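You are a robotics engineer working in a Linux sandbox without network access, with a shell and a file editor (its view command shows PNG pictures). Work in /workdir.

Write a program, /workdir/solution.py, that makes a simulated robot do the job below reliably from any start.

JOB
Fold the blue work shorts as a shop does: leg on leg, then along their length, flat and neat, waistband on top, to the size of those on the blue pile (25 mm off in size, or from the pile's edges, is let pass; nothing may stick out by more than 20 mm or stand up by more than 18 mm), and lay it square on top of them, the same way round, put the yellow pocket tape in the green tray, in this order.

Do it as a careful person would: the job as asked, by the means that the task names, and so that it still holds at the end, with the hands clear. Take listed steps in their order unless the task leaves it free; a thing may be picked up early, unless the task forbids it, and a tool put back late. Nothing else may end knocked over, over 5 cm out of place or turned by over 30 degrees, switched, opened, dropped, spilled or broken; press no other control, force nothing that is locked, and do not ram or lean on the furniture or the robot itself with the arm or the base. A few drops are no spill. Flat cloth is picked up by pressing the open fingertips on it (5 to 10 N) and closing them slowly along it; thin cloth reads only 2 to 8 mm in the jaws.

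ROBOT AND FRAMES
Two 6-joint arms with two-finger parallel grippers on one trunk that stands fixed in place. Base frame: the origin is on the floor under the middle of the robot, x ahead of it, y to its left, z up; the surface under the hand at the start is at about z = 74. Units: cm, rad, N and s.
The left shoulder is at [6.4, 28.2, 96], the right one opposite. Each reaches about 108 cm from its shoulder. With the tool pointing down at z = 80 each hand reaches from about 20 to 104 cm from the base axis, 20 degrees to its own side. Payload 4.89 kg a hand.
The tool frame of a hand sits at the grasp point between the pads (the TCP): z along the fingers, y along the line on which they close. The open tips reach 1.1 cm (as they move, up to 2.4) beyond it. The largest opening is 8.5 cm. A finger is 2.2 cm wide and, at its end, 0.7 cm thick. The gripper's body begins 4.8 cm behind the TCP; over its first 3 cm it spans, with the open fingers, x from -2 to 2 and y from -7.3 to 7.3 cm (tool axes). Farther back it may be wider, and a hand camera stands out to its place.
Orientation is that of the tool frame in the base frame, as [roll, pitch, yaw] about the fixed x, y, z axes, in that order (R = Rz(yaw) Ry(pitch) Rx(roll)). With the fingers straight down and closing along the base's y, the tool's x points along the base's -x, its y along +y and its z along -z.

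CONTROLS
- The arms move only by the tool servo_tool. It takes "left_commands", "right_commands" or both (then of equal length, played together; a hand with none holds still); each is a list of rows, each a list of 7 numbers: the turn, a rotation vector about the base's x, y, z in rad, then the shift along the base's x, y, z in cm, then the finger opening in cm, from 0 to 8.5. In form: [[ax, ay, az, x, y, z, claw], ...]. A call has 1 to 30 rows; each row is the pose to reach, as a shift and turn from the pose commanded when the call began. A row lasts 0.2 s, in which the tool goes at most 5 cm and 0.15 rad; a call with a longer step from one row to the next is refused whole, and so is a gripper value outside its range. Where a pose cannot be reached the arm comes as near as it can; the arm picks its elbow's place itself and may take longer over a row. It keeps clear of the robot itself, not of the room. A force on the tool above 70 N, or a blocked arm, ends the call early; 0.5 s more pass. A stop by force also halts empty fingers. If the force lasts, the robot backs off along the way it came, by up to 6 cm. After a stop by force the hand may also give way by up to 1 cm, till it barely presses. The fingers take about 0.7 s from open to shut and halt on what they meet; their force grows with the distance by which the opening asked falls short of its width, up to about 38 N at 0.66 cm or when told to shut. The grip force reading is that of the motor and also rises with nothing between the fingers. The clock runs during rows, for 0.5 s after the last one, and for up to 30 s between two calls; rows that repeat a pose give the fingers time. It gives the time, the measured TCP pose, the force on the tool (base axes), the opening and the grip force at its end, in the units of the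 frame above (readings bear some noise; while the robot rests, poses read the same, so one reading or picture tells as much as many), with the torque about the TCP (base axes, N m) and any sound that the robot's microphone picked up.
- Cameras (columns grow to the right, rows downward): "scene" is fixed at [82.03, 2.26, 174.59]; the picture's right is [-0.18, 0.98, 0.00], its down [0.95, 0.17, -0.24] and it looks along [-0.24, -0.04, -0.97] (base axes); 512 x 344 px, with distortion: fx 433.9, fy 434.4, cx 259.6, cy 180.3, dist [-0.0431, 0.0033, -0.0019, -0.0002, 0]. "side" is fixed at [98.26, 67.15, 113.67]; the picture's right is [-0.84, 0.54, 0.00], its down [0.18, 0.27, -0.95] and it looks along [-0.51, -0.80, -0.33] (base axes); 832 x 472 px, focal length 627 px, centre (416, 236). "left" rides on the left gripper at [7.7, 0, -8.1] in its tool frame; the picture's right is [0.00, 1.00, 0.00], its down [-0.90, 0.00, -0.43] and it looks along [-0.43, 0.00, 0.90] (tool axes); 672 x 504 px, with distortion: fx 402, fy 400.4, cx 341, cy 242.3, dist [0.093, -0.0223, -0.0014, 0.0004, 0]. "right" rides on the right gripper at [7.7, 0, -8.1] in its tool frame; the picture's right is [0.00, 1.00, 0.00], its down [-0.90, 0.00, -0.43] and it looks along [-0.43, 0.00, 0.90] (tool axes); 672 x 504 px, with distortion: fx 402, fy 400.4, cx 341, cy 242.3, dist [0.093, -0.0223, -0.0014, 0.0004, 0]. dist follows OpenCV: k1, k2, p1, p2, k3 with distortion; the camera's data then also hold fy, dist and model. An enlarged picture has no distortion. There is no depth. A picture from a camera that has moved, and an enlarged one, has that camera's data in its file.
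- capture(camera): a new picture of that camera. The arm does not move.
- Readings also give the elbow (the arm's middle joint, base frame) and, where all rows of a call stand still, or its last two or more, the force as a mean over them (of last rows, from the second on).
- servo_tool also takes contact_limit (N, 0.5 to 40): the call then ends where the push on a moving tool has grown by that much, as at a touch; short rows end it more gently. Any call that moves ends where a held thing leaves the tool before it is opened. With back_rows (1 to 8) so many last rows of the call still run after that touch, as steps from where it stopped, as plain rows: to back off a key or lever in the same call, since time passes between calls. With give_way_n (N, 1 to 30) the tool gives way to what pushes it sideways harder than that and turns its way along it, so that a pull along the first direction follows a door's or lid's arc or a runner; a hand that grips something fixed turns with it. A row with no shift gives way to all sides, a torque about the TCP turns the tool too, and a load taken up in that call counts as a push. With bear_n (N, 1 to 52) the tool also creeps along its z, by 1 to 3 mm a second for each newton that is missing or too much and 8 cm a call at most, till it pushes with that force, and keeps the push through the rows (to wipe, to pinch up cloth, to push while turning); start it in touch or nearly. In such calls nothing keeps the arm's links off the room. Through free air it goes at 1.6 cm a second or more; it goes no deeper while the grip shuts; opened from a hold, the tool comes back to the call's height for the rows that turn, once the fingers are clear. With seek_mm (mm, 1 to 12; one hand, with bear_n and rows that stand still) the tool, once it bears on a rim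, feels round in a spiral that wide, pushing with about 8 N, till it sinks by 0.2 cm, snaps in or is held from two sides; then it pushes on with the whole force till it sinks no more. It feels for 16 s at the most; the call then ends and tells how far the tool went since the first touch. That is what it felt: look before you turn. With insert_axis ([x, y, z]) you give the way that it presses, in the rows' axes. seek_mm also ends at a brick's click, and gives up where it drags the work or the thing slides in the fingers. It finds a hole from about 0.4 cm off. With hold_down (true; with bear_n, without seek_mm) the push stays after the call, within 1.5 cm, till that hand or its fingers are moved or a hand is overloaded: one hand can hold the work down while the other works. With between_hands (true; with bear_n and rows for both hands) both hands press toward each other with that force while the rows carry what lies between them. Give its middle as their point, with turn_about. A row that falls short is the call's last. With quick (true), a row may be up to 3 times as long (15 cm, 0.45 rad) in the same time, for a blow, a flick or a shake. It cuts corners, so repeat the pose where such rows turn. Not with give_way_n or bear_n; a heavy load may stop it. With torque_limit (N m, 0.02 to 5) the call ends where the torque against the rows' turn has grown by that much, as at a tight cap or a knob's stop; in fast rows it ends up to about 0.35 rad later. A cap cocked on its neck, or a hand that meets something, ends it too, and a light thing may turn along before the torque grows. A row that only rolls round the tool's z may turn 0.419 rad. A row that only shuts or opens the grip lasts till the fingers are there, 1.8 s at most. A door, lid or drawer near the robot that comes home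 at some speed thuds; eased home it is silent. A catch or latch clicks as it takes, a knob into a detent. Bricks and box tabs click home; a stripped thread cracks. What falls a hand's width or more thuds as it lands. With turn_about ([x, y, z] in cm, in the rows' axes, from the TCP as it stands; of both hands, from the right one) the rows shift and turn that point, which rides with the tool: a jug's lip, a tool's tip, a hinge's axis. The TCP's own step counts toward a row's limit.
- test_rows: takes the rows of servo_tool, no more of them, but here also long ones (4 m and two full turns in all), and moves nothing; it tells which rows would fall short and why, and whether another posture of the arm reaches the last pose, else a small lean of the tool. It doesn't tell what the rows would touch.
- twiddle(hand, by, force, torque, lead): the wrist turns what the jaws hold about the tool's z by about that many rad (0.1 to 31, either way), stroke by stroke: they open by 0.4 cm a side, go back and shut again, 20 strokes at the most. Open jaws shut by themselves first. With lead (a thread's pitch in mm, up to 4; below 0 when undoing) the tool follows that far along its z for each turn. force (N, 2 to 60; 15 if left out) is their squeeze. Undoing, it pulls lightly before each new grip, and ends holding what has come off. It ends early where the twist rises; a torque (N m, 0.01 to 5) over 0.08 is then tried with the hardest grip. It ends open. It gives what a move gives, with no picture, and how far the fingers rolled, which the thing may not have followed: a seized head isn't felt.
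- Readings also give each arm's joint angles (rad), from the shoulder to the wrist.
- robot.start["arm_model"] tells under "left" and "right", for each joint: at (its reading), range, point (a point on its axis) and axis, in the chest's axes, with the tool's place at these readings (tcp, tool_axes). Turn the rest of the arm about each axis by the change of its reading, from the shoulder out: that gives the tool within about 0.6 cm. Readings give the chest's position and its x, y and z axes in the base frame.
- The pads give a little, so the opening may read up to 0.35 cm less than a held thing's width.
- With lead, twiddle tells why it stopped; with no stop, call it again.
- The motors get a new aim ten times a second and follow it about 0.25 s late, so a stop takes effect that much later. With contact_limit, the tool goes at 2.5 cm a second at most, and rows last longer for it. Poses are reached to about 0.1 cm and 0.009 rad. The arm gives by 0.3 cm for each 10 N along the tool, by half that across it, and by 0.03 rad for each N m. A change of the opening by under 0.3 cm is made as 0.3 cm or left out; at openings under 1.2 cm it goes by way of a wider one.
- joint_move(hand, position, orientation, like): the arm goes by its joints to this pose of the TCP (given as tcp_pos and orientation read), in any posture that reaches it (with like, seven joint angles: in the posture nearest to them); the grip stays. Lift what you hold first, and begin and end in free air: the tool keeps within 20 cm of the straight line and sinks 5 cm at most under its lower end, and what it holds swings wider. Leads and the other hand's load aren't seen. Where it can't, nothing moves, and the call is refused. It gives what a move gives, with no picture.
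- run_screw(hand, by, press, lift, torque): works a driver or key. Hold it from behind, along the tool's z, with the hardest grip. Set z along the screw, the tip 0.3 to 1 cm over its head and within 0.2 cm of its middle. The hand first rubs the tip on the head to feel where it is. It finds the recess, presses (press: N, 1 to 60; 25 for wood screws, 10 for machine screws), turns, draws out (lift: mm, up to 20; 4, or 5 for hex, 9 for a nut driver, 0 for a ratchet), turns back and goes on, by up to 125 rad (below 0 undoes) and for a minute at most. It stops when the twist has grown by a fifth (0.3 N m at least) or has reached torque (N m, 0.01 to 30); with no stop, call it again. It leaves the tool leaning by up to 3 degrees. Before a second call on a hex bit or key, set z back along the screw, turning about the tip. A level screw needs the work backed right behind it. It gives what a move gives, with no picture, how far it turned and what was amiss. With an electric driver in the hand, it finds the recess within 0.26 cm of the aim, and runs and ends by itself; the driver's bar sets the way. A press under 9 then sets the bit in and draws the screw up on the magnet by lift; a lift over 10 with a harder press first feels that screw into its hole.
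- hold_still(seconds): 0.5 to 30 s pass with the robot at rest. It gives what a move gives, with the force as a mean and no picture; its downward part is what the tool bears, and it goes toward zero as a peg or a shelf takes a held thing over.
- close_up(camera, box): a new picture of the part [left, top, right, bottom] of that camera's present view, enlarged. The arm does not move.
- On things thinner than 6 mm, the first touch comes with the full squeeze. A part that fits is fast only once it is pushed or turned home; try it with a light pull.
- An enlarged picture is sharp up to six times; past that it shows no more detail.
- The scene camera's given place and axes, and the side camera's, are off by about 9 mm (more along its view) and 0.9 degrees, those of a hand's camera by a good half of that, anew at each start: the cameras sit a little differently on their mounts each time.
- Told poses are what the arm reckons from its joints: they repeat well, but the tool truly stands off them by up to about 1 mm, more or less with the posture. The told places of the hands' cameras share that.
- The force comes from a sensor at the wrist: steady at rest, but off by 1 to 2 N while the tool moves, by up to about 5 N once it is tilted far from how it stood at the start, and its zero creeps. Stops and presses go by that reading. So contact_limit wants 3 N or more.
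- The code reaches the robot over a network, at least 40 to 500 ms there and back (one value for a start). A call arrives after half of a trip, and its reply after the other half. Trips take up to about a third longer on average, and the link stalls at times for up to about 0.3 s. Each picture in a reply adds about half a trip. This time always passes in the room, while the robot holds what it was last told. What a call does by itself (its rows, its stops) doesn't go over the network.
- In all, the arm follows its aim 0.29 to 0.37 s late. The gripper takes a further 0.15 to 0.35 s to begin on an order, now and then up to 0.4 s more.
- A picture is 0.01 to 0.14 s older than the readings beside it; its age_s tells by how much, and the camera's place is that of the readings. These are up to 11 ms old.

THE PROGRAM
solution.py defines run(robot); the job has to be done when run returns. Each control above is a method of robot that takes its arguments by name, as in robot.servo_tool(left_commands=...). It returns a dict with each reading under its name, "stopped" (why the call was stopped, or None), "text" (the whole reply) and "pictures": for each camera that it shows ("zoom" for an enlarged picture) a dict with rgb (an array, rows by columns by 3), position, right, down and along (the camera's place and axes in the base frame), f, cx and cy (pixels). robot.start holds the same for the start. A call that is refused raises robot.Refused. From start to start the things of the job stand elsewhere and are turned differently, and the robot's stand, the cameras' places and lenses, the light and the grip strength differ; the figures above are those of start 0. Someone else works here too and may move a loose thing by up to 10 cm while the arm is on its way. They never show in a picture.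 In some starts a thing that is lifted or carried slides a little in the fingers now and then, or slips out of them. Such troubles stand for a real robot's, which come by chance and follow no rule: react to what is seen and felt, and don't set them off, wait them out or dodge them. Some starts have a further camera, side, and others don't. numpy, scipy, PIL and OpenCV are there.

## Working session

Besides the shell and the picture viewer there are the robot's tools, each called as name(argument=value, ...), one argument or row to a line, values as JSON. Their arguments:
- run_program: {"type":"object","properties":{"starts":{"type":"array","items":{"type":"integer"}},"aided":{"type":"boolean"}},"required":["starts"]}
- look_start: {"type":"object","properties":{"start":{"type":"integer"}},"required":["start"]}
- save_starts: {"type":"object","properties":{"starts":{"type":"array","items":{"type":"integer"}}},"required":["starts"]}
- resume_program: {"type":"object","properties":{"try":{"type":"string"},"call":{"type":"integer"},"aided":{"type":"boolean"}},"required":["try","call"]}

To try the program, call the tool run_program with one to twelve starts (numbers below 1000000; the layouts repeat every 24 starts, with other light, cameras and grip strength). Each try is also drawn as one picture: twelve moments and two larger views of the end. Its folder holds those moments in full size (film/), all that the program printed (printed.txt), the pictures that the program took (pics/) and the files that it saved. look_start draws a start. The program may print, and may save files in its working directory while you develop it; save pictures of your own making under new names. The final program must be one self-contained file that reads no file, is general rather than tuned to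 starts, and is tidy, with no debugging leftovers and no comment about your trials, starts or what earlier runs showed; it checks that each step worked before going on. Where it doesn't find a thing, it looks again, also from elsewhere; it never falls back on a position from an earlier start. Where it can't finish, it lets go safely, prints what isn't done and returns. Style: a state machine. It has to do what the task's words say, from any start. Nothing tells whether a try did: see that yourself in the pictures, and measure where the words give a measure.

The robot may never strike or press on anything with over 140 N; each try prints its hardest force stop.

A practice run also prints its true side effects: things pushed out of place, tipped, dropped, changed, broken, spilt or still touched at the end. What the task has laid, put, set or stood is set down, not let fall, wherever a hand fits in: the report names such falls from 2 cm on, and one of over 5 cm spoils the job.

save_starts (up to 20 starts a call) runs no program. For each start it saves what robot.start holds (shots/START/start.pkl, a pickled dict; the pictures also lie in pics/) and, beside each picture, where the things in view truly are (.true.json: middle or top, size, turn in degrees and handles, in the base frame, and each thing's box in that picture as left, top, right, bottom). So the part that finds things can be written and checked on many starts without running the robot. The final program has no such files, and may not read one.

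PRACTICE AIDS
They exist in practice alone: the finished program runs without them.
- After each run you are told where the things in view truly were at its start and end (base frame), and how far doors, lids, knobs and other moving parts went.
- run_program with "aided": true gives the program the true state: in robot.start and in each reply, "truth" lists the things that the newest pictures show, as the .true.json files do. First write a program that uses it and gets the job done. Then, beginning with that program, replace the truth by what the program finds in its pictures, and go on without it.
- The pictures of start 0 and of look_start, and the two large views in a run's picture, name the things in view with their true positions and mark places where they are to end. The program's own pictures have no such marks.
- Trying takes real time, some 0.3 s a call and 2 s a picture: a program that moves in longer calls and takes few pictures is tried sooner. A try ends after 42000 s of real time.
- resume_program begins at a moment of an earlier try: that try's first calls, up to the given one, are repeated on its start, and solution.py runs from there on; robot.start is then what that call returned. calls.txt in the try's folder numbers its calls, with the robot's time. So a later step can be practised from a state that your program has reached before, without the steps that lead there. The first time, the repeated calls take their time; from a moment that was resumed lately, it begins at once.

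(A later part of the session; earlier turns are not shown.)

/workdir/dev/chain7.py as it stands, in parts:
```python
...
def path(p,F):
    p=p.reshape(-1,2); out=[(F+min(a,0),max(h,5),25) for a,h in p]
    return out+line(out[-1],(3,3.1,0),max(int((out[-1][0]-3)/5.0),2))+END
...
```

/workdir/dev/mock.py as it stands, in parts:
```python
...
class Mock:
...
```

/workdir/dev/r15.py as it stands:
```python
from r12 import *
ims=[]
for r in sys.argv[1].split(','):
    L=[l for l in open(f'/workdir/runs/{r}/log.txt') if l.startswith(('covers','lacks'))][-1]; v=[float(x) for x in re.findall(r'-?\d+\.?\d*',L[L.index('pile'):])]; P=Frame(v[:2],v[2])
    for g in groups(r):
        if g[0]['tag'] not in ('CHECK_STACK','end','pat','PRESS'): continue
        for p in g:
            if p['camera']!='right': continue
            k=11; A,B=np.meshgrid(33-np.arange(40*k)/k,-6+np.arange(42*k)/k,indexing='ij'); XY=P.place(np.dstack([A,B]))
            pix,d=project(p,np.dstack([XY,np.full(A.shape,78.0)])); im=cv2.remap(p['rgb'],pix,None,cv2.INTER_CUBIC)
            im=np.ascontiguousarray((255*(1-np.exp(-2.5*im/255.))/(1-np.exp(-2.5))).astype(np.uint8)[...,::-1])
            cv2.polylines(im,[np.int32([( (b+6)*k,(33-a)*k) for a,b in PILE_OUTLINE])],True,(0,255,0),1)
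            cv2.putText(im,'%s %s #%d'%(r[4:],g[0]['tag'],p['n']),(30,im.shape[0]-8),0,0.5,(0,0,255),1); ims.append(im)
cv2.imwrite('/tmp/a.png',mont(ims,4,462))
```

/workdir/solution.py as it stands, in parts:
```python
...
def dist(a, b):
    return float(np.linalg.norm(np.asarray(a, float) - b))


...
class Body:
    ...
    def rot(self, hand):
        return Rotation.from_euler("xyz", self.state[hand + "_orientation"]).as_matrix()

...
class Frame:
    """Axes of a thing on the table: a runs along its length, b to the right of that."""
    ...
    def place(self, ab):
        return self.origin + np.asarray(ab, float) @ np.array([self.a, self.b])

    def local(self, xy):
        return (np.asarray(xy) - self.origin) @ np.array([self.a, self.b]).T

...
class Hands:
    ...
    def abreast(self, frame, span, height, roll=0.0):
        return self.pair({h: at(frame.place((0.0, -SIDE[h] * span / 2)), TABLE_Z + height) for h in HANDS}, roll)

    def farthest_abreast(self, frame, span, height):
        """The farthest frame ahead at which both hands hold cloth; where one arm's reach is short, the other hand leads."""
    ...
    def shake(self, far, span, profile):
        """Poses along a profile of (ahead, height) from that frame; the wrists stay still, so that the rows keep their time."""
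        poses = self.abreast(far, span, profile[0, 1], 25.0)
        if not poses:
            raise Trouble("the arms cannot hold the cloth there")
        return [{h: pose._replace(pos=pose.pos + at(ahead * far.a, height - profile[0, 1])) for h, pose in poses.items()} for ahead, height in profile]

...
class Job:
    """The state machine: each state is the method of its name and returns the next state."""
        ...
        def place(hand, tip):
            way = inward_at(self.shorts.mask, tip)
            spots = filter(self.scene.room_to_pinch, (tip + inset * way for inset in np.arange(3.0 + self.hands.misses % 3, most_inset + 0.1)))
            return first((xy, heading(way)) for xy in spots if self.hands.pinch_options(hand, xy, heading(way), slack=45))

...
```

```bash
cd /tmp/mock; for n in 7 2 0; do echo == $n; grep -A14 '== SPREAD' $n/log.txt | grep '#' | cut -c1-170; done; cd /workdir/dev; sed -n 1,330p core.py
```

```text
== 7
  #36 rows 13 wall 18 t 74.4  L [ 93.7   2.4 124.5] F[0 0 0] o1.44 R [ 88.5 -10.1 124.9] F[0 0 0] o2.88
  #37 rows 24 wall 19 t 75.9 the force on the tool changed by as much as was asked L [ 94.1   3.3 124.5] F[0 0 0] o1.44 R [ 88.  -10.9 124.9] F[0 0 0] o2.88
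  #38 rows 19 wall 20 t 80.8  L [75.9 22.9 77.6] F[0 0 0] o1.44 R [66.1 13.1 77.6] F[0 0 0] o2.88
  #39 rows 7 wall 20 t 83.3  L [76.3 23.2 84.1] F[0 0 0] o4.00 R [65.9 12.8 84.1] F[0 0 0] o4.00
  #40 rows 10 wall 20 t 86.4  L [ 71.7  21.5 122.1] F[0 0 0] o8.50 R [ 72.  -14.2 122.1] F[0 0 0] o8.50
  #41 capture left INSPECT
  #42 capture right INSPECT
  #43 rows 2 wall 21 t 88.6  L [ 68.7  23.4 127.8] F[0 0 0] o8.50 R [ 65.7 -13.9 126.6] F[0 0 0] o8.50
  #49 rows 14 wall 24 t 101.5  L [100.9  17.7 127.2] F[0 0 0] o0.48 R [ 77.2 -25.4 128.2] F[0 0 0] o0.48
  #50 rows 5 wall 24 t 104.2 the force on the tool changed by as much as was asked L [102.9  21.1 127.2] F[0 0 0] o0.48 R [ 75.3 -28.8 128.2] F[0 0 0] o0.48
  #51 rows 19 wall 25 t 109.1  L [90.5 40.  77.6] F[0 0 0] o0.48 R [47.5  4.  77.6] F[0 0 0] o0.48
  #52 rows 7 wall 25 t 111.6  L [90.6 40.  84.1] F[0 0 0] o4.00 R [47.7  4.  84.1] F[0 0 0] o4.00
  #53 rows 7 wall 26 t 114.1  L [ 71.8  23.6 122.9] F[0 0 0] o8.50 R [ 69.  -12.1 122.1] F[0 0 0] o8.50
  #54 capture left INSPECT
  #55 capture right INSPECT
  #56 rows 2 wall 27 t 116.3  L [ 70.5  21.2 127.8] F[0 0 0] o8.50 R [ 67.1 -15.9 126.6] F[0 0 0] o8.50
== 2
  #41 rows 13 wall 13 t 79.4  L [100.3  43.8 124.6] F[0 0 0] o0.48 R [ 99.8  -8.4 124. ] F[0 0 0] o0.48
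  #42 rows 4 wall 13 t 82.0 the force on the tool changed by as much as was asked L [100.3  47.5 124.6] F[0 0 0] o0.48 R [ 99.7 -12.1 124. ] F[0 0 0] o0.48
  #43 rows 19 wall 14 t 86.9  L [65.1 47.  77.6] F[0 0 0] o0.48 R [ 64.9 -11.   77.6] F[0 0 0] o0.48
  #44 rows 7 wall 14 t 89.4  L [65.2 47.  84.1] F[0 0 0] o4.00 R [ 65.  -11.   84.1] F[0 0 0] o4.00
  #45 rows 6 wall 14 t 91.7  L [ 74.6  32.2 122.9] F[0 0 0] o8.50 R [ 69.3  -4.5 121. ] F[0 0 0] o8.50
  #46 capture left INSPECT
  #47 capture right INSPECT
  #51 rows 12 wall 17 t 104.0  L [ 67.8  45.4 126.4] F[0 0 0] o0.48 R [ 71.5  -7.5 125.4] F[0 0 0] o0.48
  #52 rows 4 wall 17 t 106.4  L [ 67.5  48.7 126.4] F[0 0 0] o0.48 R [ 71.8 -10.8 125.4] F[0 0 0] o0.48
  #53 rows 16 wall 18 t 110.7  L [54.6 46.9 77.6] F[0 0 0] o0.48 R [ 59.4 -10.9  77.6] F[0 0 0] o0.48
  #54 rows 7 wall 18 t 113.2  L [54.7 46.9 84.1] F[0 0 0] o4.00 R [ 59.6 -10.9  84.1] F[0 0 0] o4.00
  #55 rows 7 wall 18 t 115.7  L [ 70.   33.7 123.5] F[0 0 0] o8.50 R [ 64.7  -2.5 122. ] F[0 0 0] o8.50
  #56 capture left INSPECT
  #57 capture right INSPECT
== 0
  #41 rows 12 wall 16 t 77.6  L [ 70.9  32.5 126.2] F[0 0 0] o0.48 R [ 70.5 -16.8 126. ] F[0 0 0] o1.44
  #42 rows 6 wall 16 t 79.4 the force on the tool changed by as much as was asked L [ 70.9  34.2 126.2] F[0 0 0] o0.48 R [ 70.5 -18.5 126. ] F[0 0 0] o1.44
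  #43 rows 16 wall 16 t 83.7  L [55.1 33.6 77.6] F[0 0 0] o0.48 R [ 54.9 -17.6  77.6] F[0 0 0] o1.44
  #44 rows 7 wall 17 t 86.2  L [55.2 33.6 84.1] F[0 0 0] o4.00 R [ 55.1 -17.6  84.1] F[0 0 0] o4.00
  #45 rows 6 wall 17 t 88.5  L [ 68.   23.8 123.5] F[0 0 0] o8.50 R [ 65.2 -11.1 122.9] F[0 0 0] o8.50
  #46 capture left INSPECT
  #47 capture right INSPECT
  #51 rows 13 wall 20 t 101.0  L [ 69.   38.4 126.3] F[0 0 0] o0.48 R [ 68.6 -14.7 126. ] F[0 0 0] o0.48
  #52 rows 4 wall 20 t 103.4  L [ 69.   41.7 126.3] F[0 0 0] o0.48 R [ 68.6 -17.9 126. ] F[0 0 0] o0.48
  #53 rows 16 wall 21 t 107.7  L [53.1 41.  77.6] F[0 0 0] o0.48 R [ 52.9 -17.   77.6] F[0 0 0] o0.48
  #54 rows 7 wall 21 t 110.2  L [53.2 41.  84.1] F[0 0 0] o4.00 R [ 53.  -17.   84.1] F[0 0 0] o4.00
  #55 rows 7 wall 21 t 112.7  L [ 69.5  27.1 123.8] F[0 0 0] o8.50 R [ 63.4  -7.9 122.9] F[0 0 0] o8.50
  #56 capture left INSPECT
  #57 capture right INSPECT
"""Folds the work shorts onto their pile, then puts the pocket tape in the tray.

Lengths are in cm and angles in degrees, in the robot's base frame.
"""
from collections import Counter, namedtuple
from enum import Enum, auto
from itertools import product

import cv2
import numpy as np
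from scipy.ndimage import map_coordinates
from scipy.optimize import least_squares
from scipy.spatial.transform import Rotation

HANDS = ("left", "right")
SIDE = {"left": 1.0, "right": -1.0}
OTHER = {"left": "right", "right": "left"}
TABLE_Z = 74.0
UP = np.array([0.0, 0.0, 1.0])
DOWN = np.diag([-1.0, 1.0, -1.0])
WIDE = 8.5
FINGERTIP = 2.4
HAND_CORNERS = np.array([(10.0, -2.0, -8.1), (10.0, 2.0, -8.1), *product((-2.0, 2.0), (-7.3, 7.3), (-4.8,))])

WAIST, BAND, RISE, HIP, LENGTH = 37.6, 4.0, 28.7, 27.3, 46.5
HALF_SHORTS = np.array([(0.0, 0.0), (0.0, WAIST / 2), (-27.0, HIP), (-LENGTH, 29.7), (-LENGTH, 5.5), (-RISE, 0.0)])
HALF_WIDTHS = ((-2.0, 18.9), (-12.0, 22.8), (-21.0, 25.0))
TAPE_LABEL_Z = TABLE_Z + 2.6
TAPE_GRIP_Z = TABLE_Z + 2.5
TRAY_MIDDLE_Z = TABLE_Z + 1.2
TRAY_OUTLINE = np.array([(-7.0, -4.3), (7.0, -4.3), (7.0, 4.3), (-7.0, 4.3)])
PILE_SIZE = np.array([26.9, 30.6])
PILE_TOP = TABLE_Z + 3.2
PILE_OUTLINE = np.array([(0.0, -0.2), (26.9, 0.0), (26.9, 19.0), (23.0, 19.0), (19.4, 21.2), (19.4, 28.8),
                         (18.0, 28.9), (17.9, 30.4), (4.0, 29.0), (0.0, 27.3)])


# ---------------------------------------------------------------- geometry

def first(items):
    """The first item that is there, or None."""
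    return next((item for item in items if item is not None), None)


def unit(v):
    v = np.asarray(v, float)
    return v / max(np.linalg.norm(v), 1e-9)


def dist(a, b):
    return float(np.linalg.norm(np.asarray(a, float) - b))


def mix(a, b, share):
    return a + share * (b - a)


def heading(v):
    return float(np.degrees(np.arctan2(v[1], v[0])))


def direction(degrees):
    return np.array([np.cos(np.radians(degrees)), np.sin(np.radians(degrees))])


def left_of(v):
    return np.array([-v[1], v[0]])


def wrap(degrees, period=360.0):
    return (degrees + period / 2) % period - period / 2


def at(xy, z):
    return np.array([xy[0], xy[1], z], float)


def turn(axis, degrees):
    return Rotation.from_rotvec(unit(axis) * np.radians(degrees)).as_matrix()


def tool(yaw, tilt=0.0, towards=None):
    """Fingers down and turned by yaw, then their tips swung by tilt towards a heading."""
    axis = at(-left_of(direction(yaw if towards is None else towards)), 0.0)
    return turn(axis, tilt) @ turn(UP, yaw) @ DOWN


def finger_reach(opening):
    """How far the fingertips stand beyond the TCP."""
    return FINGERTIP - 0.017 * opening ** 2


class Arm:
    """Closed-form reach and link positions of one arm."""

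    OFFSET, UPPER, FORE, WRIST, TOOL = 13.3, 42.5, 39.2, 10.0, 24.2

    def __init__(self, start, hand):
        self.side = SIDE[hand]
        self.base = np.add(start["arm_model"][hand]["point"][0], start["chest position"])

    def azimuth(self, pos):
        d = np.asarray(pos[:2], float) - self.base[:2]
        return heading(d) + self.side * np.degrees(np.arcsin(self.OFFSET / max(np.linalg.norm(d), 14.0)))

    def wrist(self, pos, rot):
        centre = pos - self.TOOL * rot[:, 2]
        normal = at(left_of(direction(self.azimuth(centre))), 0.0)
        axis = unit(np.cross(rot[:, 2], normal))
        return centre, normal, axis, centre - self.WRIST * axis + self.side * self.OFFSET * normal

    def roll(self, pose):
        """How far the last joint is turned from the middle of its range."""
        axis = self.wrist(pose.pos, pose.rot)[2]
        return heading((-axis @ pose.rot[:, 0], axis @ pose.rot[:, 1]))

    def reaches(self, pos, rot, spare=1.5):
        _, normal, axis, wrist = self.wrist(pos, rot)
        return (17.0 < dist(wrist, self.base) < self.UPPER + self.FORE - spare
                and abs(normal @ rot[:, 2]) < 0.9 and axis @ rot[:, 0] < 0.9)

    def within(self, pos, rot, spare=1.5):
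        """The place, drawn in or out as far as the reach asks."""
        to_base = (self.base - pos)[:2]
        step = at(unit(to_base) * np.sign(np.linalg.norm(to_base) - 55.0), 0.0)
        return next((pos + k * step for k in range(13) if self.reaches(pos + k * step, rot, spare)), pos)

    def leaning_path(self, tips, rot, spare=1.5):
        """Poses with the shut fingertips at the tips, all swung out or in from rot as little as the reach asks.

        A pose is raised a little where the hand's body would touch the table.
        """
        axis = at(-left_of(direction(self.azimuth(tips[-1]))), 0.0)
        for tilt in sorted(np.arange(-50.0, 100.0, 2.5), key=abs):
            leaned = turn(axis, tilt) @ rot
            places = np.array(tips) - FINGERTIP * leaned[:, 2]
            raised = np.maximum(TABLE_Z + 0.8 - places[:, 2] - (HAND_CORNERS @ leaned[2]).min(), 0.0)
            places[:, 2] += raised
            if leaned[2, 2] < 0.2 and raised.max() < 4.5 and all(self.reaches(pos, leaned, spare) for pos in places[::-1]):
                return [Pose(pos, leaned) for pos in places]
        return None

    def leaning(self, tip, rot):
        return first(self.leaning_path([tip], rot) or [])

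    def spheres(self, pos, rot):
        """Centres and radii of balls that cover the arm and its hand."""
        centre, normal, axis, wrist = self.wrist(pos, rot)
        line, span = unit(wrist - self.base), dist(wrist, self.base)
        along = (self.UPPER ** 2 - self.FORE ** 2 + span ** 2) / (2 * span)
        elbow = self.base + along * line + np.sqrt(max(self.UPPER ** 2 - along ** 2, 0)) * np.cross(line, normal)
        inward = -self.side * self.OFFSET * normal
        links = [(self.base + inward, elbow + inward, 7.5), (elbow + inward, elbow, 7.5), (elbow, wrist, 6.5),
                 (wrist, wrist + inward, 6.5), (wrist + inward - 3 * axis, centre, 6.5),
                 (centre - 3 * rot[:, 2], pos - 12 * rot[:, 2], 6.0),
                 (pos + rot @ [0, -5, -7], pos + rot @ [0, 5, -7], 4.0),
                 (pos + rot @ [0, -4, -1], pos + rot @ [0, 4, -1], 3.0),
                 (pos + rot @ [4, 0, -12], pos + rot @ [8, 0, -9], 4.0)]
        parts = [np.linspace([*a, r], [*b, r], int(dist(a, b) / 3) + 2) for a, b, r in links]
        return np.vstack(parts)


# ---------------------------------------------------------------- motion

class Trouble(Exception):
    """A step did not go as planned; the state machine decides how to go on."""


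class Pose(namedtuple("Pose", "pos rot grip", defaults=(None, None, None))):

    @property
    def tip(self):
        return self.pos + FINGERTIP * self.rot[:, 2]


class Move:
    """Rows of 0.2 s for one or both hands, put together leg by leg and then played."""

    def __init__(self, body):
        self.body = body
        self.rows = [dict(body.aim)]
        self.hands = set()

    def end(self, hand):
        return self.rows[-1][hand]

    def to(self, goals, step=4.5, rows=1, smooth=False):
        """A leg to the goals, as straight as the reach allows; what a goal leaves out stays as it is."""
        legs = {}
        for hand, goal in goals.items():
            start = self.end(hand)
            shift = np.zeros(3) if goal.pos is None else goal.pos - start.pos
            spin = np.zeros(3) if goal.rot is None else Rotation.from_matrix(goal.rot @ start.rot.T).as_rotvec()
            legs[hand] = start, shift, spin, 0.0 if goal.grip is None else goal.grip - start.grip
            rows = max(rows, np.linalg.norm(shift) / step, np.linalg.norm(spin) / (0.03 * max(step, 4.5)))
        count = int(np.ceil(rows * (1.5 if smooth else 1.0) - 1e-6))
        for s in np.arange(1, count + 1) / count:
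            s = s * s * (3 - 2 * s) if smooth else s
            row = dict(self.rows[-1])
            for hand, (start, shift, spin, widen) in legs.items():
                pos, rot = start.pos + s * shift, Rotation.from_rotvec(s * spin).as_matrix() @ start.rot
                row[hand] = Pose(self.body.arm[hand].within(pos, rot, 0.5) if s < 1.0 else pos, rot, start.grip + s * widen)
            self.rows.append(row)
        self.hands.update(goals)
        return self

    def shift(self, hands, by, grip=None, **pace):
        return self.to({h: Pose(self.end(h).pos + by, None, grip) for h in hands}, **pace)

    def wait(self, hands, rows, grip=None):
        """Stays in place but for a hair's breadth, as rows that stand still would each wait for the fingers."""
        for row in range(rows):
            self.to({h: Pose(self.end(h).pos + (0.12 * (-1) ** row, 0.0, 0.0), None,
                             None if grip is None else mix(self.end(h).grip, grip, 1 / (rows - row))) for h in hands})
        return self

    def run(self, **options):
        stopped = self.play(**options)
        if stopped:
            raise Trouble(stopped)

    def play(self, **options):
        """Returns why the robot stopped early, or None."""
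        body, todo = self.body, self.rows[1:]
        while todo:
            rows = {h: np.array([self.command(body.aim[h], row[h]) for row in todo[:30]]) for h in self.hands}
            turned = np.max([np.linalg.norm(r[:, :3], axis=1) for r in rows.values()], axis=0)
            count = max(int(np.cumprod(turned < 2.0).sum()), 1)
            steps = np.vstack([np.diff(r[:count], axis=0, prepend=0.0) for r in rows.values()])
            quick = np.linalg.norm(steps[:, 3:6], axis=1).max() > 4.98 or np.linalg.norm(steps[:, :3], axis=1).max() > 0.149
            commands = {h + "_commands": np.round(r[:count], 4).tolist() for h, r in rows.items()}
            body.state = body.robot.servo_tool(**commands, **options, **({"quick": True} if quick else {}))
            last, todo = todo[count - 1], todo[count:]
            for hand in self.hands:
                body.aim[hand] = Pose(body.pos(hand), body.rot(hand), last[hand].grip)
            if body.state["stopped"]:
                return body.state["stopped"]
            if any(dist(body.pos(h), last[h].pos) > 2.5 or dist(body.rot(h), last[h].rot) > 0.12 for h in self.hands):
                return "an arm fell short"
        return None

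    @staticmethod
    def command(base, pose):
        return [*Rotation.from_matrix(pose.rot @ base.rot.T).as_rotvec(), *(pose.pos - base.pos), np.clip(pose.grip, 0.0, WIDE)]


class Body:
    """The robot's two hands: where they are, and what they see."""

    CAMERA = np.array([7.7, 0.0, -8.1])
    SIGHT = 21.0

    def __init__(self, robot):
        self.robot = robot
        self.state = robot.start
        self.arm = {h: Arm(robot.start, h) for h in HANDS}
        self.mounting = {}
        self.aim = {h: Pose(self.pos(h), self.rot(h), WIDE if self.opening(h) > 1.6 else 0.0) for h in HANDS}

    def pos(self, hand):
        return np.array(self.state[hand + "_tcp_pos"], float)

    def rot(self, hand):
        return Rotation.from_euler("xyz", self.state[hand + "_orientation"]).as_matrix()

    def opening(self, hand):
        return self.state[hand + "_opening"]

    def move(self):
        return Move(self)

    def gap(self, poses):
        """The least distance between the two arms."""
        a, b = (self.arm[h].spheres(poses[h].pos, poses[h].rot) for h in HANDS)
        return float((np.linalg.norm(a[:, None, :3] - b[:, :3], axis=2) - a[:, None, 3] - b[:, 3]).min())

    def viewpoint(self, hand, target, distance, yaw=None):
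        """The most upright pose from which the camera sees a place on the table clear of the fingers."""
        arm = self.arm[hand]
        azimuth = arm.azimuth(target)
        side = at(left_of(direction(azimuth if yaw is None else yaw)), 0.0)
        for slant in np.radians(sorted(np.arange(-40.0, 70.0, 4.0), key=lambda s: abs(s - 1.0))):
            sight = at(np.sin(slant) * direction(azimuth), -np.cos(slant))
            y = unit(side - (side @ sight) * sight)
            z = turn(y, self.SIGHT) @ sight
            rot = np.column_stack([np.cross(y, z), y, z])
            pos = at(target, TABLE_Z) - distance * sight - rot @ self.CAMERA
            if arm.reaches(pos, rot):
                return Pose(pos, rot, WIDE)
        raise Trouble("no view of that place")

    def capture(self, camera):
        """A picture, with the parts that the robot itself hides marked."""
        pic = remounted(self.robot.capture(camera=camera)["pictures"][camera], self.mounting.get(camera, np.zeros(6)))
        hidden = robot_mask(pic, camera, {h: (self.arm[h], self.pos(h), self.rot(h), self.opening(h)) for h in HANDS})
        return {**pic, "camera": camera, "hidden": hidden}


# ---------------------------------------------------------------- pictures

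def camera_axes(pic):
    return np.array([pic["right"], pic["down"], pic["along"]], float).T


def remounted(pic, error):
    """The picture with its camera shifted and turned by the error, in the camera's own axes."""
    axes = camera_axes(pic)
    right, down, along = (axes @ Rotation.from_rotvec(error[3:], degrees=True).as_matrix()).T
    return {**pic, "position": pic["position"] + axes @ error[:3], "right": right, "down": down, "along": along}


def mounting_error(sightings):
    """The camera's error that makes its sightings of one mark agree, and the worst miss that is left."""
    def misses(x):
        found = []
        for pic, point in sightings:
            moved = remounted(pic, x[:6])
            ray = camera_axes(moved) @ camera_axes(pic).T @ (point - pic["position"])
            found.append((moved["position"] + ray * (point[2] - moved["position"][2]) / ray[2])[:2] - x[6:])
        return np.ravel(found)

    fit = least_squares(lambda x: np.r_[misses(x) / 0.15, x[:6] / 0.5], np.r_[np.zeros(6), sightings[-1][1][:2]]).x
    return fit[:6], np.abs(misses(fit)).max()


def project(pic, points):
    d = np.asarray(points, np.float32) - np.float32(pic["position"])
    depth = d @ np.float32(pic["along"])
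    safe = np.maximum(depth, 0.5)
    x, y = d @ np.float32(pic["right"]) / safe, d @ np.float32(pic["down"]) / safe
```

```bash
cd /workdir/dev; cat > /tmp/t20.py <<'E'
import sys,time
sys.path.insert(0,'/workdir/dev')
from mock import *
spec=importlib.util.spec_from_file_location('sol','/workdir/solution.py'); os.makedirs('/tmp/mock/x',exist_ok=True); os.chdir('/tmp/mock/x'); sol=importlib.util.module_from_spec(spec); spec.loader.exec_module(sol)
for n,org,yaw in ((0,(53,12),0),(2,(65,18),0),(7,(69,22),-50)):
    m=Mock(n,None,()); j=sol.Job(m); H=j.hands; f=sol.Frame(org,yaw)
    t=time.process_time(); far=H.farthest_abreast(f,58,52.); t=time.process_time()-t
    prof=j.SHAKE_OUT if f.local(far.origin)[0]>40.5 else j.SWING_OUT
    P=H.shake(far,56,prof); ahead,height=prof[-1]
    st=[*np.linspace((*f.local(far.place((ahead,0.))),far.yaw,height,25.),(3.,0,f.yaw,3.1,0),8)[1:]]
    D=[H.abreast(sol.Frame(f.place((a,b)),y),56,l,r) for a,b,y,l,r in st]
    print(n,'cpu %.2f'%t,f.local(far.origin),far.yaw)
    A=P+D
    for p,q in zip(A,A[1:]): print('   ',[ (round(sol.dist(p[h].pos,q[h].pos),1), round(np.linalg.norm(Rotation.from_matrix(q[h].rot@p[h].rot.T).as_rotvec()),2)) for h in sol.HANDS],end='')
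    print()
E
python3 /tmp/t20.py
```

```text
0 cpu 0.04 [46.  0.] 0.0
    [(9.5, 0.0), (9.5, 0.0)]    [(9.5, 0.0), (9.5, 0.0)]    [(9.5, 0.0), (9.5, 0.0)]    [(8.6, 0.0), (8.6, 0.0)]    [(12.1, 0.0), (12.1, 0.0)]    [(12.1, 0.0), (12.1, 0.0)]    [(4.0, 0.32), (3.7, 0.45)]    [(4.6, 0.06), (4.6, 0.06)]    [(4.6, 0.06), (4.6, 0.06)]    [(4.6, 0.06), (4.6, 0.06)]    [(4.7, 0.06), (4.7, 0.06)]    [(4.7, 0.06), (4.7, 0.06)]    [(4.7, 0.06), (4.7, 0.06)]
2 cpu 0.28 [38.5  0. ] 0.0
    [(6.8, 0.0), (6.8, 0.0)]    [(10.7, 0.0), (10.7, 0.0)]    [(5.5, 0.0), (5.5, 0.0)]    [(11.3, 0.0), (11.3, 0.0)]    [(10.0, 0.0), (10.0, 0.0)]    [(4.0, 0.0), (4.0, 0.0)]    [(6.8, 0.0), (6.8, 0.0)]    [(12.0, 0.0), (12.0, 0.0)]    [(11.6, 0.0), (11.6, 0.0)]    [(4.2, 0.5), (3.7, 0.8)]    [(5.2, 0.06), (5.2, 0.06)]    [(5.2, 0.06), (5.2, 0.06)]    [(5.2, 0.06), (5.2, 0.06)]    [(5.2, 0.06), (5.2, 0.06)]    [(5.3, 0.06), (5.3, 0.06)]    [(5.3, 0.06), (5.3, 0.06)]
7 cpu 0.32 [35.5  0. ] -30.0
    [(6.8, 0.0), (6.8, 0.0)]    [(10.7, 0.0), (10.7, 0.0)]    [(5.5, 0.0), (5.5, 0.0)]    [(11.3, 0.0), (11.3, 0.0)]    [(10.0, 0.0), (10.0, 0.0)]    [(4.0, 0.0), (4.0, 0.0)]    [(6.8, 0.0), (6.8, 0.0)]    [(12.0, 0.0), (12.0, 0.0)]    [(11.6, 0.0), (11.6, 0.0)]    [(2.9, 0.71), (6.1, 0.08)]    [(3.8, 0.08), (6.1, 0.08)]    [(3.7, 0.11), (6.1, 0.08)]    [(3.7, 0.08), (6.1, 0.08)]    [(3.7, 0.08), (6.1, 0.08)]    [(3.7, 0.08), (6.1, 0.08)]    [(3.7, 0.08), (6.1, 0.08)]
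```

run_program(
  starts=[127,152,122,134,126,123],
  aided=true,
)

```text
start 127: the program ran to its end; ended at 245 s after 104 calls; force stops 0; side effects: none; picture: runs/020_start127/film.png
truly, at the start (base frame, cm): blue work shorts middle [84.2, 0.5, 76.6], its own corners (two of the hem, then the upper outer ends) [[90.3, 5.8, 74.1], [82.4, -10.0, 74.1], [84.3, 1.7, 76.1], [87.4, 1.0, 76.8]], the middle of its top edge [91.3, 4.7, 76.4], 21% lying open; yellow pocket tape middle [89.7, 21.2, 75.4], turned -101.0 degrees; green tray top [42.1, -15.2, 74.4], turned -135.0 degrees; folded blue work shorts middle [59.6, -32.2, 76.4], turned -124.0 degrees; green tray middle [42.1, -15.2, 75.2], turned -135.0 degrees; folded blue work shorts middle [59.6, -31.5, 74.8], turned -126.0 degrees
truly, at the end (base frame, cm): blue work shorts middle [59.1, -29.3, 78.1], its own corners (two of the hem, then the upper outer ends) [[54.2, -47.4, 78.6], [56.1, -46.9, 77.4], [66.8, -41.6, 79.7], [68.6, -41.7, 77.9]], the middle of its top edge [78.4, -27.0, 78.3], 30% lying open; yellow pocket tape middle [41.9, -15.0, 75.8], turned -163.0 degrees; green tray top [42.1, -15.2, 74.4], turned -135.0 degrees; green tray middle [42.1, -15.2, 75.2], turned -135.0 degrees; folded blue work shorts middle [59.6, -32.2, 76.4], turned -124.0 degrees; folded blue work shorts middle [59.6, -31.5, 74.8], turned -126.0 degrees
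doubled FOLD C [0.1, 0.9, 76.0] W [-1.8, 19.1, 77.5] [-0.1, 17.8, 74.8] H [-45.2, 27.4, 70.4] [-48.1, 27.2, 71.0] top 78.1 box [[-45.
skew 1.2
FLING 1 STACK C [32.6, 0.0, 75.9] W [32.4, 18.3, 77.6] [32.2, 17.2, 74.6] H [25.4, 30.1, 75.7] [25.7, 27.9, 74.2] top 82.5 box [[8.5, 
STACK 1 SMOOTH C [26.0, 0.6, 78.4] W [24.6, 18.8, 80.9] [26.3, 17.9, 78.2] H [17.8, 31.1, 78.7] [19.1, 29.6, 77.4] top 81.3 box [[1.3, 
SMOOTH 1 CHECK_STACK C [26.1, 0.5, 78.3] W [24.8, 19.1, 79.7] [26.4, 18.2, 77.9] H [17.8, 31.1, 78.6] [19.1, 29.6, 77.4] top 80.2 box [[1.3, 
SURVEY CALIBRATE PARK_TAPE PARK_TAPE INSPECT LIFT_HEAP TAKE_TAIL SPREAD INSPECT REGRIP SPREAD INSPECT LEG_ON_LEG LAY_DOUBLED CHECK_LEGS FOLD FLING STACK SMOOTH CHECK_STACK STOW_TAPE CHECK_TAPE t 244

start 152: the program ran to its end; ended at 196 s after 101 calls; force stops 0; side effects: none; picture: runs/020_start152/film.png
truly, at the start (base frame, cm): blue work shorts middle [84.7, -3.9, 76.6], its own corners (two of the hem, then the upper outer ends) [[92.3, -1.2, 74.1], [79.2, -12.9, 74.1], [85.2, -2.8, 76.1], [87.9, -4.5, 76.8]], the middle of its top edge [92.8, -2.5, 76.4], 21% lying open; yellow pocket tape middle [91.8, 33.6, 75.4], turned 160.0 degrees; green tray top [42.1, -15.2, 74.4], turned -135.0 degrees; folded blue work shorts middle [60.2, -34.6, 76.4], turned -127.0 degrees; folded blue work shorts middle [59.9, -33.9, 74.8], turned -129.0 degrees; green tray middle [42.1, -15.2, 75.2], turned -135.0 degrees
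truly, at the end (base frame, cm): blue work shorts middle [59.6, -32.1, 78.2], its own corners (two of the hem, then the upper outer ends) [[55.9, -49.6, 79.5], [55.6, -49.6, 78.1], [66.7, -45.0, 79.7], [67.9, -45.0, 77.5]], the middle of its top edge [79.2, -31.9, 77.7], 30% lying open; yellow pocket tape middle [42.1, -15.0, 75.8], turned 131.0 degrees; green tray top [42.1, -15.2, 74.4], turned -135.0 degrees; green tray middle [42.1, -15.2, 75.2], turned -135.0 degrees; folded blue work shorts middle [60.2, -34.6, 76.4], turned -127.0 degrees; folded blue work shorts middle [59.9, -33.9, 74.8], turned -129.0 degrees
doubled FOLD C [0.5, 0.9, 75.2] W [-1.5, 19.1, 76.9] [-0.4, 18.3, 74.4] H [-42.5, 26.7, 68.2] [-46.2, 27.2, 68.7] top 77.6 box [[-47.
skew 1.2
FLING 1 STACK C [32.9, 1.1, 74.8] W [32.4, 18.9, 77.5] [31.5, 18.2, 74.3] H [26.3, 29.1, 75.6] [25.1, 28.2, 74.6] top 82.7 box [[8.2, 
STACK 1 SMOOTH C [27.1, 1.7, 77.8] W [24.9, 19.4, 80.5] [25.9, 19.0, 77.6] H [19.1, 30.0, 79.6] [18.8, 30.1, 78.0] top 80.9 box [[0.9, 
SMOOTH 1 CHECK_STACK C [27.1, 1.7, 77.7] W [25.0, 19.7, 79.7] [25.9, 19.0, 77.5] H [19.1, 29.9, 79.5] [18.8, 30.1, 78.1] top 80.1 box [[0.9, 
SURVEY CALIBRATE PARK_TAPE PARK_TAPE INSPECT LIFT_HEAP TAKE_TAIL SPREAD INSPECT REGRIP SPREAD INSPECT LEG_ON_LEG LAY_DOUBLED CHECK_LEGS FOLD FLING STACK SMOOTH CHECK_STACK STOW_TAPE CHECK_TAPE t 196

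start 122: the program ran to its end; ended at 262 s after 131 calls; force stops 0; side effects: none; picture: runs/020_start122/film.png
truly, at the start (base frame, cm): blue work shorts middle [91.5, 17.5, 76.6], its own corners (two of the hem, then the upper outer ends) [[93.6, 25.3, 74.1], [95.9, 7.8, 74.1], [90.9, 18.5, 76.1], [93.8, 19.7, 76.8]], the middle of its top edge [94.9, 24.9, 76.4], 21% lying open; yellow pocket tape middle [86.3, 52.1, 75.4], turned -92.0 degrees; green tray top [70.5, -26.0, 74.4], turned -90.0 degrees; green tray middle [70.5, -26.0, 75.2], turned -90.0 degrees
truly, at the end (base frame, cm): blue work shorts middle [82.4, 28.3, 75.6], its own corners (two of the hem, then the upper outer ends) [[79.8, 52.7, 74.2], [71.0, 16.8, 74.2], [86.5, 17.2, 74.2], [86.5, 26.1, 74.2]], the middle of its top edge [87.6, 13.8, 74.2], 37% lying open; yellow pocket tape middle [69.0, -44.6, 75.4], turned -92.0 degrees; green tray top [70.5, -26.0, 74.4], turned -90.0 degrees
SPREAD: the arms cannot hold the cloth there
SPREAD: the arms cannot hold the cloth there
SPREAD: the arms cannot hold the cloth there
SPREAD: the arms cannot hold the cloth there
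SPREAD: the arms cannot hold the cloth there
SPREAD: the arms cannot hold the cloth there
SPREAD: the arms cannot hold the cloth there
SPREAD: the arms cannot hold the cloth there
SPREAD: the arms cannot hold the cloth there
SPREAD: the arms cannot hold the cloth there
SPREAD: the arms cannot hold the cloth there
SPREAD: the arms cannot hold the cloth there
SPREAD: the arms cannot hold the cloth there
SPREAD: the arms cannot hold the cloth there
SPREAD: the arms cannot hold the cloth there
SPREAD: the arms cannot hold the cloth there
SPREAD: the arms cannot hold the cloth there
SPREAD: the arms cannot hold the cloth there
SPREAD: the arms cannot hold the cloth there
SPREAD: the arms cannot hold the cloth there
Not done: fold the shorts and lay them on the pile
Not done: put the tape in the tray
SURVEY CALIBRATE PARK_TAPE PARK_TAPE PARK_TAPE INSPECT LIFT_HEAP TAKE_TAIL SPREAD SPREAD SPREAD FREE_A_HAND TAKE_TAIL SPREAD SPREAD SPREAD FREE_A_HAND TAKE_TAIL SPREAD SPREAD SPREAD FREE_A_HAND TAKE_TAIL SPREAD SPREAD SPREAD FREE_A_HAND TAKE_TAIL SPREAD SPREAD SPREAD FREE_A_HAND TAKE_TAIL SPREAD SPREAD SPREAD FREE_A_HAND TAKE_TAIL SPREAD SPREAD t 262

start 134: the program ran to its end; ended at 321 s after 144 calls; force stops 0; side effects: none; picture: runs/020_start134/film.png
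truly, at the start (base frame, cm): blue work shorts middle [90.3, 14.0, 76.6], its own corners (two of the hem, then the upper outer ends) [[89.7, 22.1, 74.1], [97.6, 6.3, 74.1], [89.4, 14.8, 76.1], [91.7, 16.9, 76.8]], the middle of its top edge [91.1, 22.2, 76.4], 21% lying open; yellow pocket tape middle [62.9, 45.3, 75.4], turned 145.0 degrees; green tray top [65.5, -26.0, 74.4], turned -90.0 degrees; green tray middle [65.5, -26.0, 75.2], turned -90.0 degrees; folded blue work shorts middle [94.9, -23.6, 76.4], turned -87.0 degrees; folded blue work shorts middle [94.2, -23.7, 74.8], turned -90.0 degrees
truly, at the end (base frame, cm): blue work shorts middle [77.8, -15.8, 76.8], its own corners (two of the hem, then the upper outer ends) [[68.7, -13.0, 75.2], [80.0, 16.5, 74.9], [82.2, -22.9, 77.6], [75.3, -31.2, 78.8]], the middle of its top edge [77.3, -32.1, 75.8], 33% lying open; yellow pocket tape middle [64.0, -45.5, 75.4], turned 143.0 degrees; green tray top [65.5, -26.0, 74.4], turned -90.0 degrees
doubled INSPECT C [0.4, 2.2, 75.0] W [-2.7, 18.9, 76.9] [-1.6, 18.5, 74.1] H [-46.0, 29.1, 72.5] [-50.4, 25.2, 75.4] top 78.2 box [[-47.
TAKE_TAIL: stopped in row 12 (left hand): the held thing left the tool; the commanded pose is now the measured one
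SPREAD: the arms cannot hold the cloth there
SPREAD: the arms cannot hold the cloth there
SPREAD: the arms cannot hold the cloth there
SPREAD: the arms cannot hold the cloth there
SPREAD: the arms cannot hold the cloth there
SPREAD: the arms cannot hold the cloth there
SPREAD: the arms cannot hold the cloth there
SPREAD: the arms cannot hold the cloth there
SPREAD: the arms cannot hold the cloth there
time cap
Not done: fold the shorts and lay them on the pile
Not done: put the tape in the tray
SURVEY CALIBRATE PARK_TAPE PARK_TAPE PARK_TAPE INSPECT LIFT_HEAP TAKE_TAIL SPREAD INSPECT REGRIP SPREAD INSPECT LEG_ON_LEG LAY_DOUBLED CHECK_LEGS INSPECT LIFT_HEAP TAKE_TAIL INSPECT LIFT_HEAP TAKE_TAIL SPREAD SPREAD SPREAD FREE_A_HAND TAKE_TAIL SPREAD SPREAD SPREAD FREE_A_HAND TAKE_TAIL SPREAD SPREAD SPREAD FREE_A_HAND TAKE_TAIL SPREAD t 321

start 126: the program ran to its end; ended at 213 s after 107 calls; force stops 0; side effects: none; picture: runs/020_start126/film.png
truly, at the start (base frame, cm): blue work shorts middle [46.7, 5.7, 76.6], its own corners (two of the hem, then the upper outer ends) [[48.0, 13.7, 74.1], [52.0, -3.4, 74.1], [46.0, 6.7, 76.1], [48.8, 8.2, 76.8]], the middle of its top edge [49.4, 13.5, 76.4], 21% lying open; yellow pocket tape middle [48.3, 32.2, 75.4], turned -77.0 degrees; green tray top [30.5, -31.0, 74.4], turned -90.0 degrees; folded blue work shorts middle [58.4, -33.8, 76.4], turned -78.0 degrees; folded blue work shorts middle [57.9, -33.3, 74.8], turned -81.0 degrees; green tray middle [30.5, -31.0, 75.2], turned -90.0 degrees
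truly, at the end (base frame, cm): blue work shorts middle [56.1, -32.5, 78.1], its own corners (two of the hem, then the upper outer ends) [[65.8, -46.8, 78.2], [65.3, -43.3, 77.7], [70.3, -34.5, 79.4], [72.1, -34.3, 77.9]], the middle of its top edge [68.6, -17.0, 77.9], 31% lying open; yellow pocket tape middle [30.0, -30.8, 75.8], turned -84.0 degrees; green tray top [30.5, -31.0, 74.4], turned -90.0 degrees; green tray middle [30.5, -31.0, 75.2], turned -90.0 degrees; folded blue work shorts middle [58.4, -33.8, 76.4], turned -78.0 degrees; folded blue work shorts middle [57.9, -33.3, 74.8], turned -81.0 degrees
PARK_TAPE: the tape is not in the fingers
doubled FOLD C [0.5, 0.5, 74.8] W [-1.1, 18.2, 77.9] [0.2, 18.0, 74.8] H [-45.8, 30.2, 74.2] [-46.9, 26.8, 76.3] top 78.4 box [[-47.0
skew 0.0
FLING 1 STACK C [29.5, 0.7, 74.1] W [32.6, 17.6, 77.7] [27.5, 17.3, 75.0] H [26.0, 28.8, 76.1] [25.5, 24.8, 75.9] top 82.6 box [[8.1, 
STACK: an arm fell short
STACK 1 SMOOTH C [26.5, 0.9, 78.0] W [24.9, 18.3, 80.5] [26.7, 18.5, 78.0] H [18.3, 29.4, 78.7] [18.5, 25.7, 77.8] top 81.0 box [[0.5, 
SMOOTH 1 CHECK_STACK C [26.6, 0.9, 77.9] W [25.0, 18.4, 79.4] [26.8, 18.5, 77.9] H [18.2, 29.6, 78.2] [18.4, 26.1, 77.7] top 80.2 box [[0.4, 
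SURVEY CALIBRATE PARK_TAPE PARK_TAPE PARK_TAPE INSPECT LIFT_HEAP TAKE_TAIL SPREAD INSPECT REGRIP SPREAD INSPECT LEG_ON_LEG LAY_DOUBLED CHECK_LEGS FOLD FLING STACK STACK SMOOTH CHECK_STACK STOW_TAPE CHECK_TAPE t 213

start 123: the program ran to its end; ended at 264 s after 114 calls; force stops 0; side effects: none; picture: runs/020_start123/film.png
truly, at the start (base frame, cm): blue work shorts middle [76.5, -0.6, 76.6], its own corners (two of the hem, then the upper outer ends) [[80.3, 6.5, 74.1], [78.5, -11.1, 74.1], [76.2, 0.5, 76.1], [79.3, 1.0, 76.8]], the middle of its top edge [81.5, 5.8, 76.4], 21% lying open; yellow pocket tape middle [70.3, 31.2, 75.4], turned 158.0 degrees; green tray top [55.5, -36.0, 74.4], turned -90.0 degrees; green tray middle [55.5, -36.0, 75.2], turned -90.0 degrees; folded blue work shorts middle [85.7, -34.5, 76.4], turned -90.0 degrees
truly, at the end (base frame, cm): blue work shorts middle [84.6, -32.8, 78.2], its own corners (two of the hem, then the upper outer ends) [[92.3, -49.8, 78.4], [91.9, -48.1, 77.3], [98.1, -38.3, 79.6], [99.7, -37.5, 77.5]], the middle of its top edge [99.9, -20.2, 78.2], 31% lying open; yellow pocket tape middle [55.6, -36.2, 75.8], turned 169.0 degrees; green tray top [55.5, -36.0, 74.4], turned -90.0 degrees; green tray middle [55.5, -36.0, 75.2], turned -90.0 degrees; folded blue work shorts middle [85.7, -34.5, 76.4], turned -90.0 degrees; folded blue work shorts middle [84.9, -34.6, 74.8], turned -93.0 degrees
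doubled FOLD C [-0.3, -0.0, 74.5] W [-0.4, 17.1, 76.9] [-0.0, 17.1, 74.6] H [-45.5, 31.1, 75.2] [-46.9, 28.4, 76.5] top 78.0 box [[-4
skew 0.1
FLING 1 STACK C [34.2, 1.5, 75.4] W [33.6, 18.2, 77.4] [31.1, 16.8, 74.1] H [26.2, 29.6, 74.6] [23.1, 26.5, 74.4] top 82.4 box [[9.2, 
STACK 1 SMOOTH C [27.8, 1.7, 79.0] W [26.0, 18.4, 80.7] [27.6, 18.1, 77.8] H [20.3, 30.6, 78.3] [20.0, 28.9, 77.3] top 81.3 box [[-0.2,
SMOOTH 1 CHECK_STACK C [27.6, 1.0, 78.2] W [26.0, 19.1, 79.6] [27.6, 18.3, 77.5] H [20.3, 30.7, 78.4] [19.9, 29.0, 77.3] top 80.1 box [[-0.3,
STOW_TAPE: the tape is not in the fingers
SURVEY CALIBRATE PARK_TAPE PARK_TAPE PARK_TAPE INSPECT LIFT_HEAP TAKE_TAIL SPREAD INSPECT REGRIP SPREAD INSPECT LEG_ON_LEG LAY_DOUBLED CHECK_LEGS FOLD FLING STACK SMOOTH CHECK_STACK STOW_TAPE STOW_TAPE CHECK_TAPE t 264
```

```bash
cd /workdir; grep -n -B6 -A6 -m1 'TROUBLE' runs/020_start122/log.txt | cut -c1-260; grep -m1 '^mount' runs/020_start122/log.txt | cut -c1-400; echo; grep -n -B6 -A3 -m2 'TROUBLE' runs/020_start134/log.txt | cut -c1-260;  grep -m1 '^mount' runs/020_start134/log.txt | cut -c1-400; cd dev; python3 r15.py 020_start127,020_start152,020_start126,020_start123
```

```text
74-       own [[82.2, 49.6, 83.3], [76.4, 17.0, 74.1], [91.1, 19.9, 74.2], [86.3, 24.1, 74.1]] neck [92.3, 15.9, 74.6] top 100.2 open 0.29
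75-  #39 rows 13 wall 876 t 80.8  R [75.9 18.7 77. ] F[1.5 1.9 7.3] o0.27
76-       own [[82.2, 49.4, 83.1], [76.5, 18.0, 74.1], [91.1, 19.9, 74.2], [86.3, 24.1, 74.1]] neck [92.3, 15.9, 74.7] top 100.1 open 0.28
77-  #40 rows 2 wall 962 t 82.1  R [75.7 18.7 80.3] F[-0.3  0.7 -0.9] o0.27
78-       own [[82.4, 49.6, 83.3], [76.4, 17.9, 74.1], [91.1, 19.9, 74.2], [86.3, 24.1, 74.1]] neck [92.3, 15.9, 74.6] top 100.2 open 0.29
79-== SPREAD
80:TROUBLE Trouble('the arms cannot hold the cloth there')
81-== trouble
82-  #41 capture scene trouble
83-  #42 capture side trouble
84-== SPREAD
85-TROUBLE Trouble('the arms cannot hold the cloth there')
86-== trouble
mount {'left': [-0.43, -0.07, -0.07, 0.06, -0.13, 0.05], 'right': [0.5, 0.17, 0.36, 0.71, 0.32, 0.04]} pile [ 75.8 -11.5] 17.457943447890926 tray [ 70.2 -25.9] 90.0 tape [86.4 52.2] table [93.6  3.9] 0.360260009765625 [31.  54.8]

160-  #81 rows 2 wall 3464 t 182.4  L [59.9 31.2 80.4] F[ 0.1 -0.1 -0.9] o0.64
161-       own [[54.3, 25.6, 73.5], [55.8, 31.5, 75.1], [89.6, -2.7, 76.9], [90.6, -3.3, 74.1]] neck [104.4, 5.7, 75.1] top 79.3 open 0.47
162-== TAKE_TAIL
163-  #82 rows 30 wall 3546 t 185.8 stopped in row 12 (left hand): the held thing left the tool; the commanded pose is now the measured one L [ 61.5  27.2 113.8] F[-0.1  0.3 -0.3] o0.00 R [ 44. -46. 116.] F[ 0.4 -1.   0. ] o8.52
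164-     ! stopped in row 12 (left hand): the held thing left the tool; the commanded pose is now the measured one
165-       own [[61.2, 33.3, 74.1], [52.6, 32.7, 71.0], [84.3, 2.1, 76.9], [87.5, 0.0, 74.2]] neck [99.7, 10.2, 75.8] top 78.2 open 0.41
166:TROUBLE Trouble('stopped in row 12 (left hand): the held thing left the tool; the commanded pose is now the measured one')
167-== trouble
168-  #83 capture scene trouble
169-  #84 capture side trouble
--
195-       own [[82.4, 30.7, 74.1], [70.4, 37.9, 81.8], [71.6, 16.5, 74.1], [83.0, 28.2, 74.1]] neck [84.8, 23.6, 74.1] top 88.6 open 0.21
196-  #98 rows 13 wall 4304 t 226.5  R [73.3 17.1 77. ] F[0.7 0.8 6.9] o0.44
197-       own [[82.4, 30.7, 74.1], [70.3, 38.0, 81.8], [71.9, 17.2, 74.1], [83.0, 28.2, 74.1]] neck [84.8, 23.6, 74.1] top 88.6 open 0.21
198-  #99 rows 2 wall 4336 t 227.7  R [73.  17.  80.2] F[-0.1 -0.7 -0.9] o0.44
199-       own [[82.4, 30.7, 74.1], [70.3, 38.0, 81.8], [71.1, 17.1, 76.9], [83.0, 28.2, 74.1]] neck [84.5, 23.8, 74.1] top 88.6 open 0.21
200-== SPREAD
201:TROUBLE Trouble('the arms cannot hold the cloth there')
202-== trouble
203-  #100 capture scene trouble
204-  #101 capture side trouble
mount {'left': [0.08, -0.46, 0.06, 0.16, 0.2, 0.05], 'right': [-0.14, 0.15, -0.09, -0.35, -0.08, 0.02]} pile [80.  -9.2] 2.8250756491304685 tray [ 65.4 -26. ] 90.0 tape [62.9 45.2] table [88.1  3.7] 0.22051239013671875 [30.8 55. ]
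```

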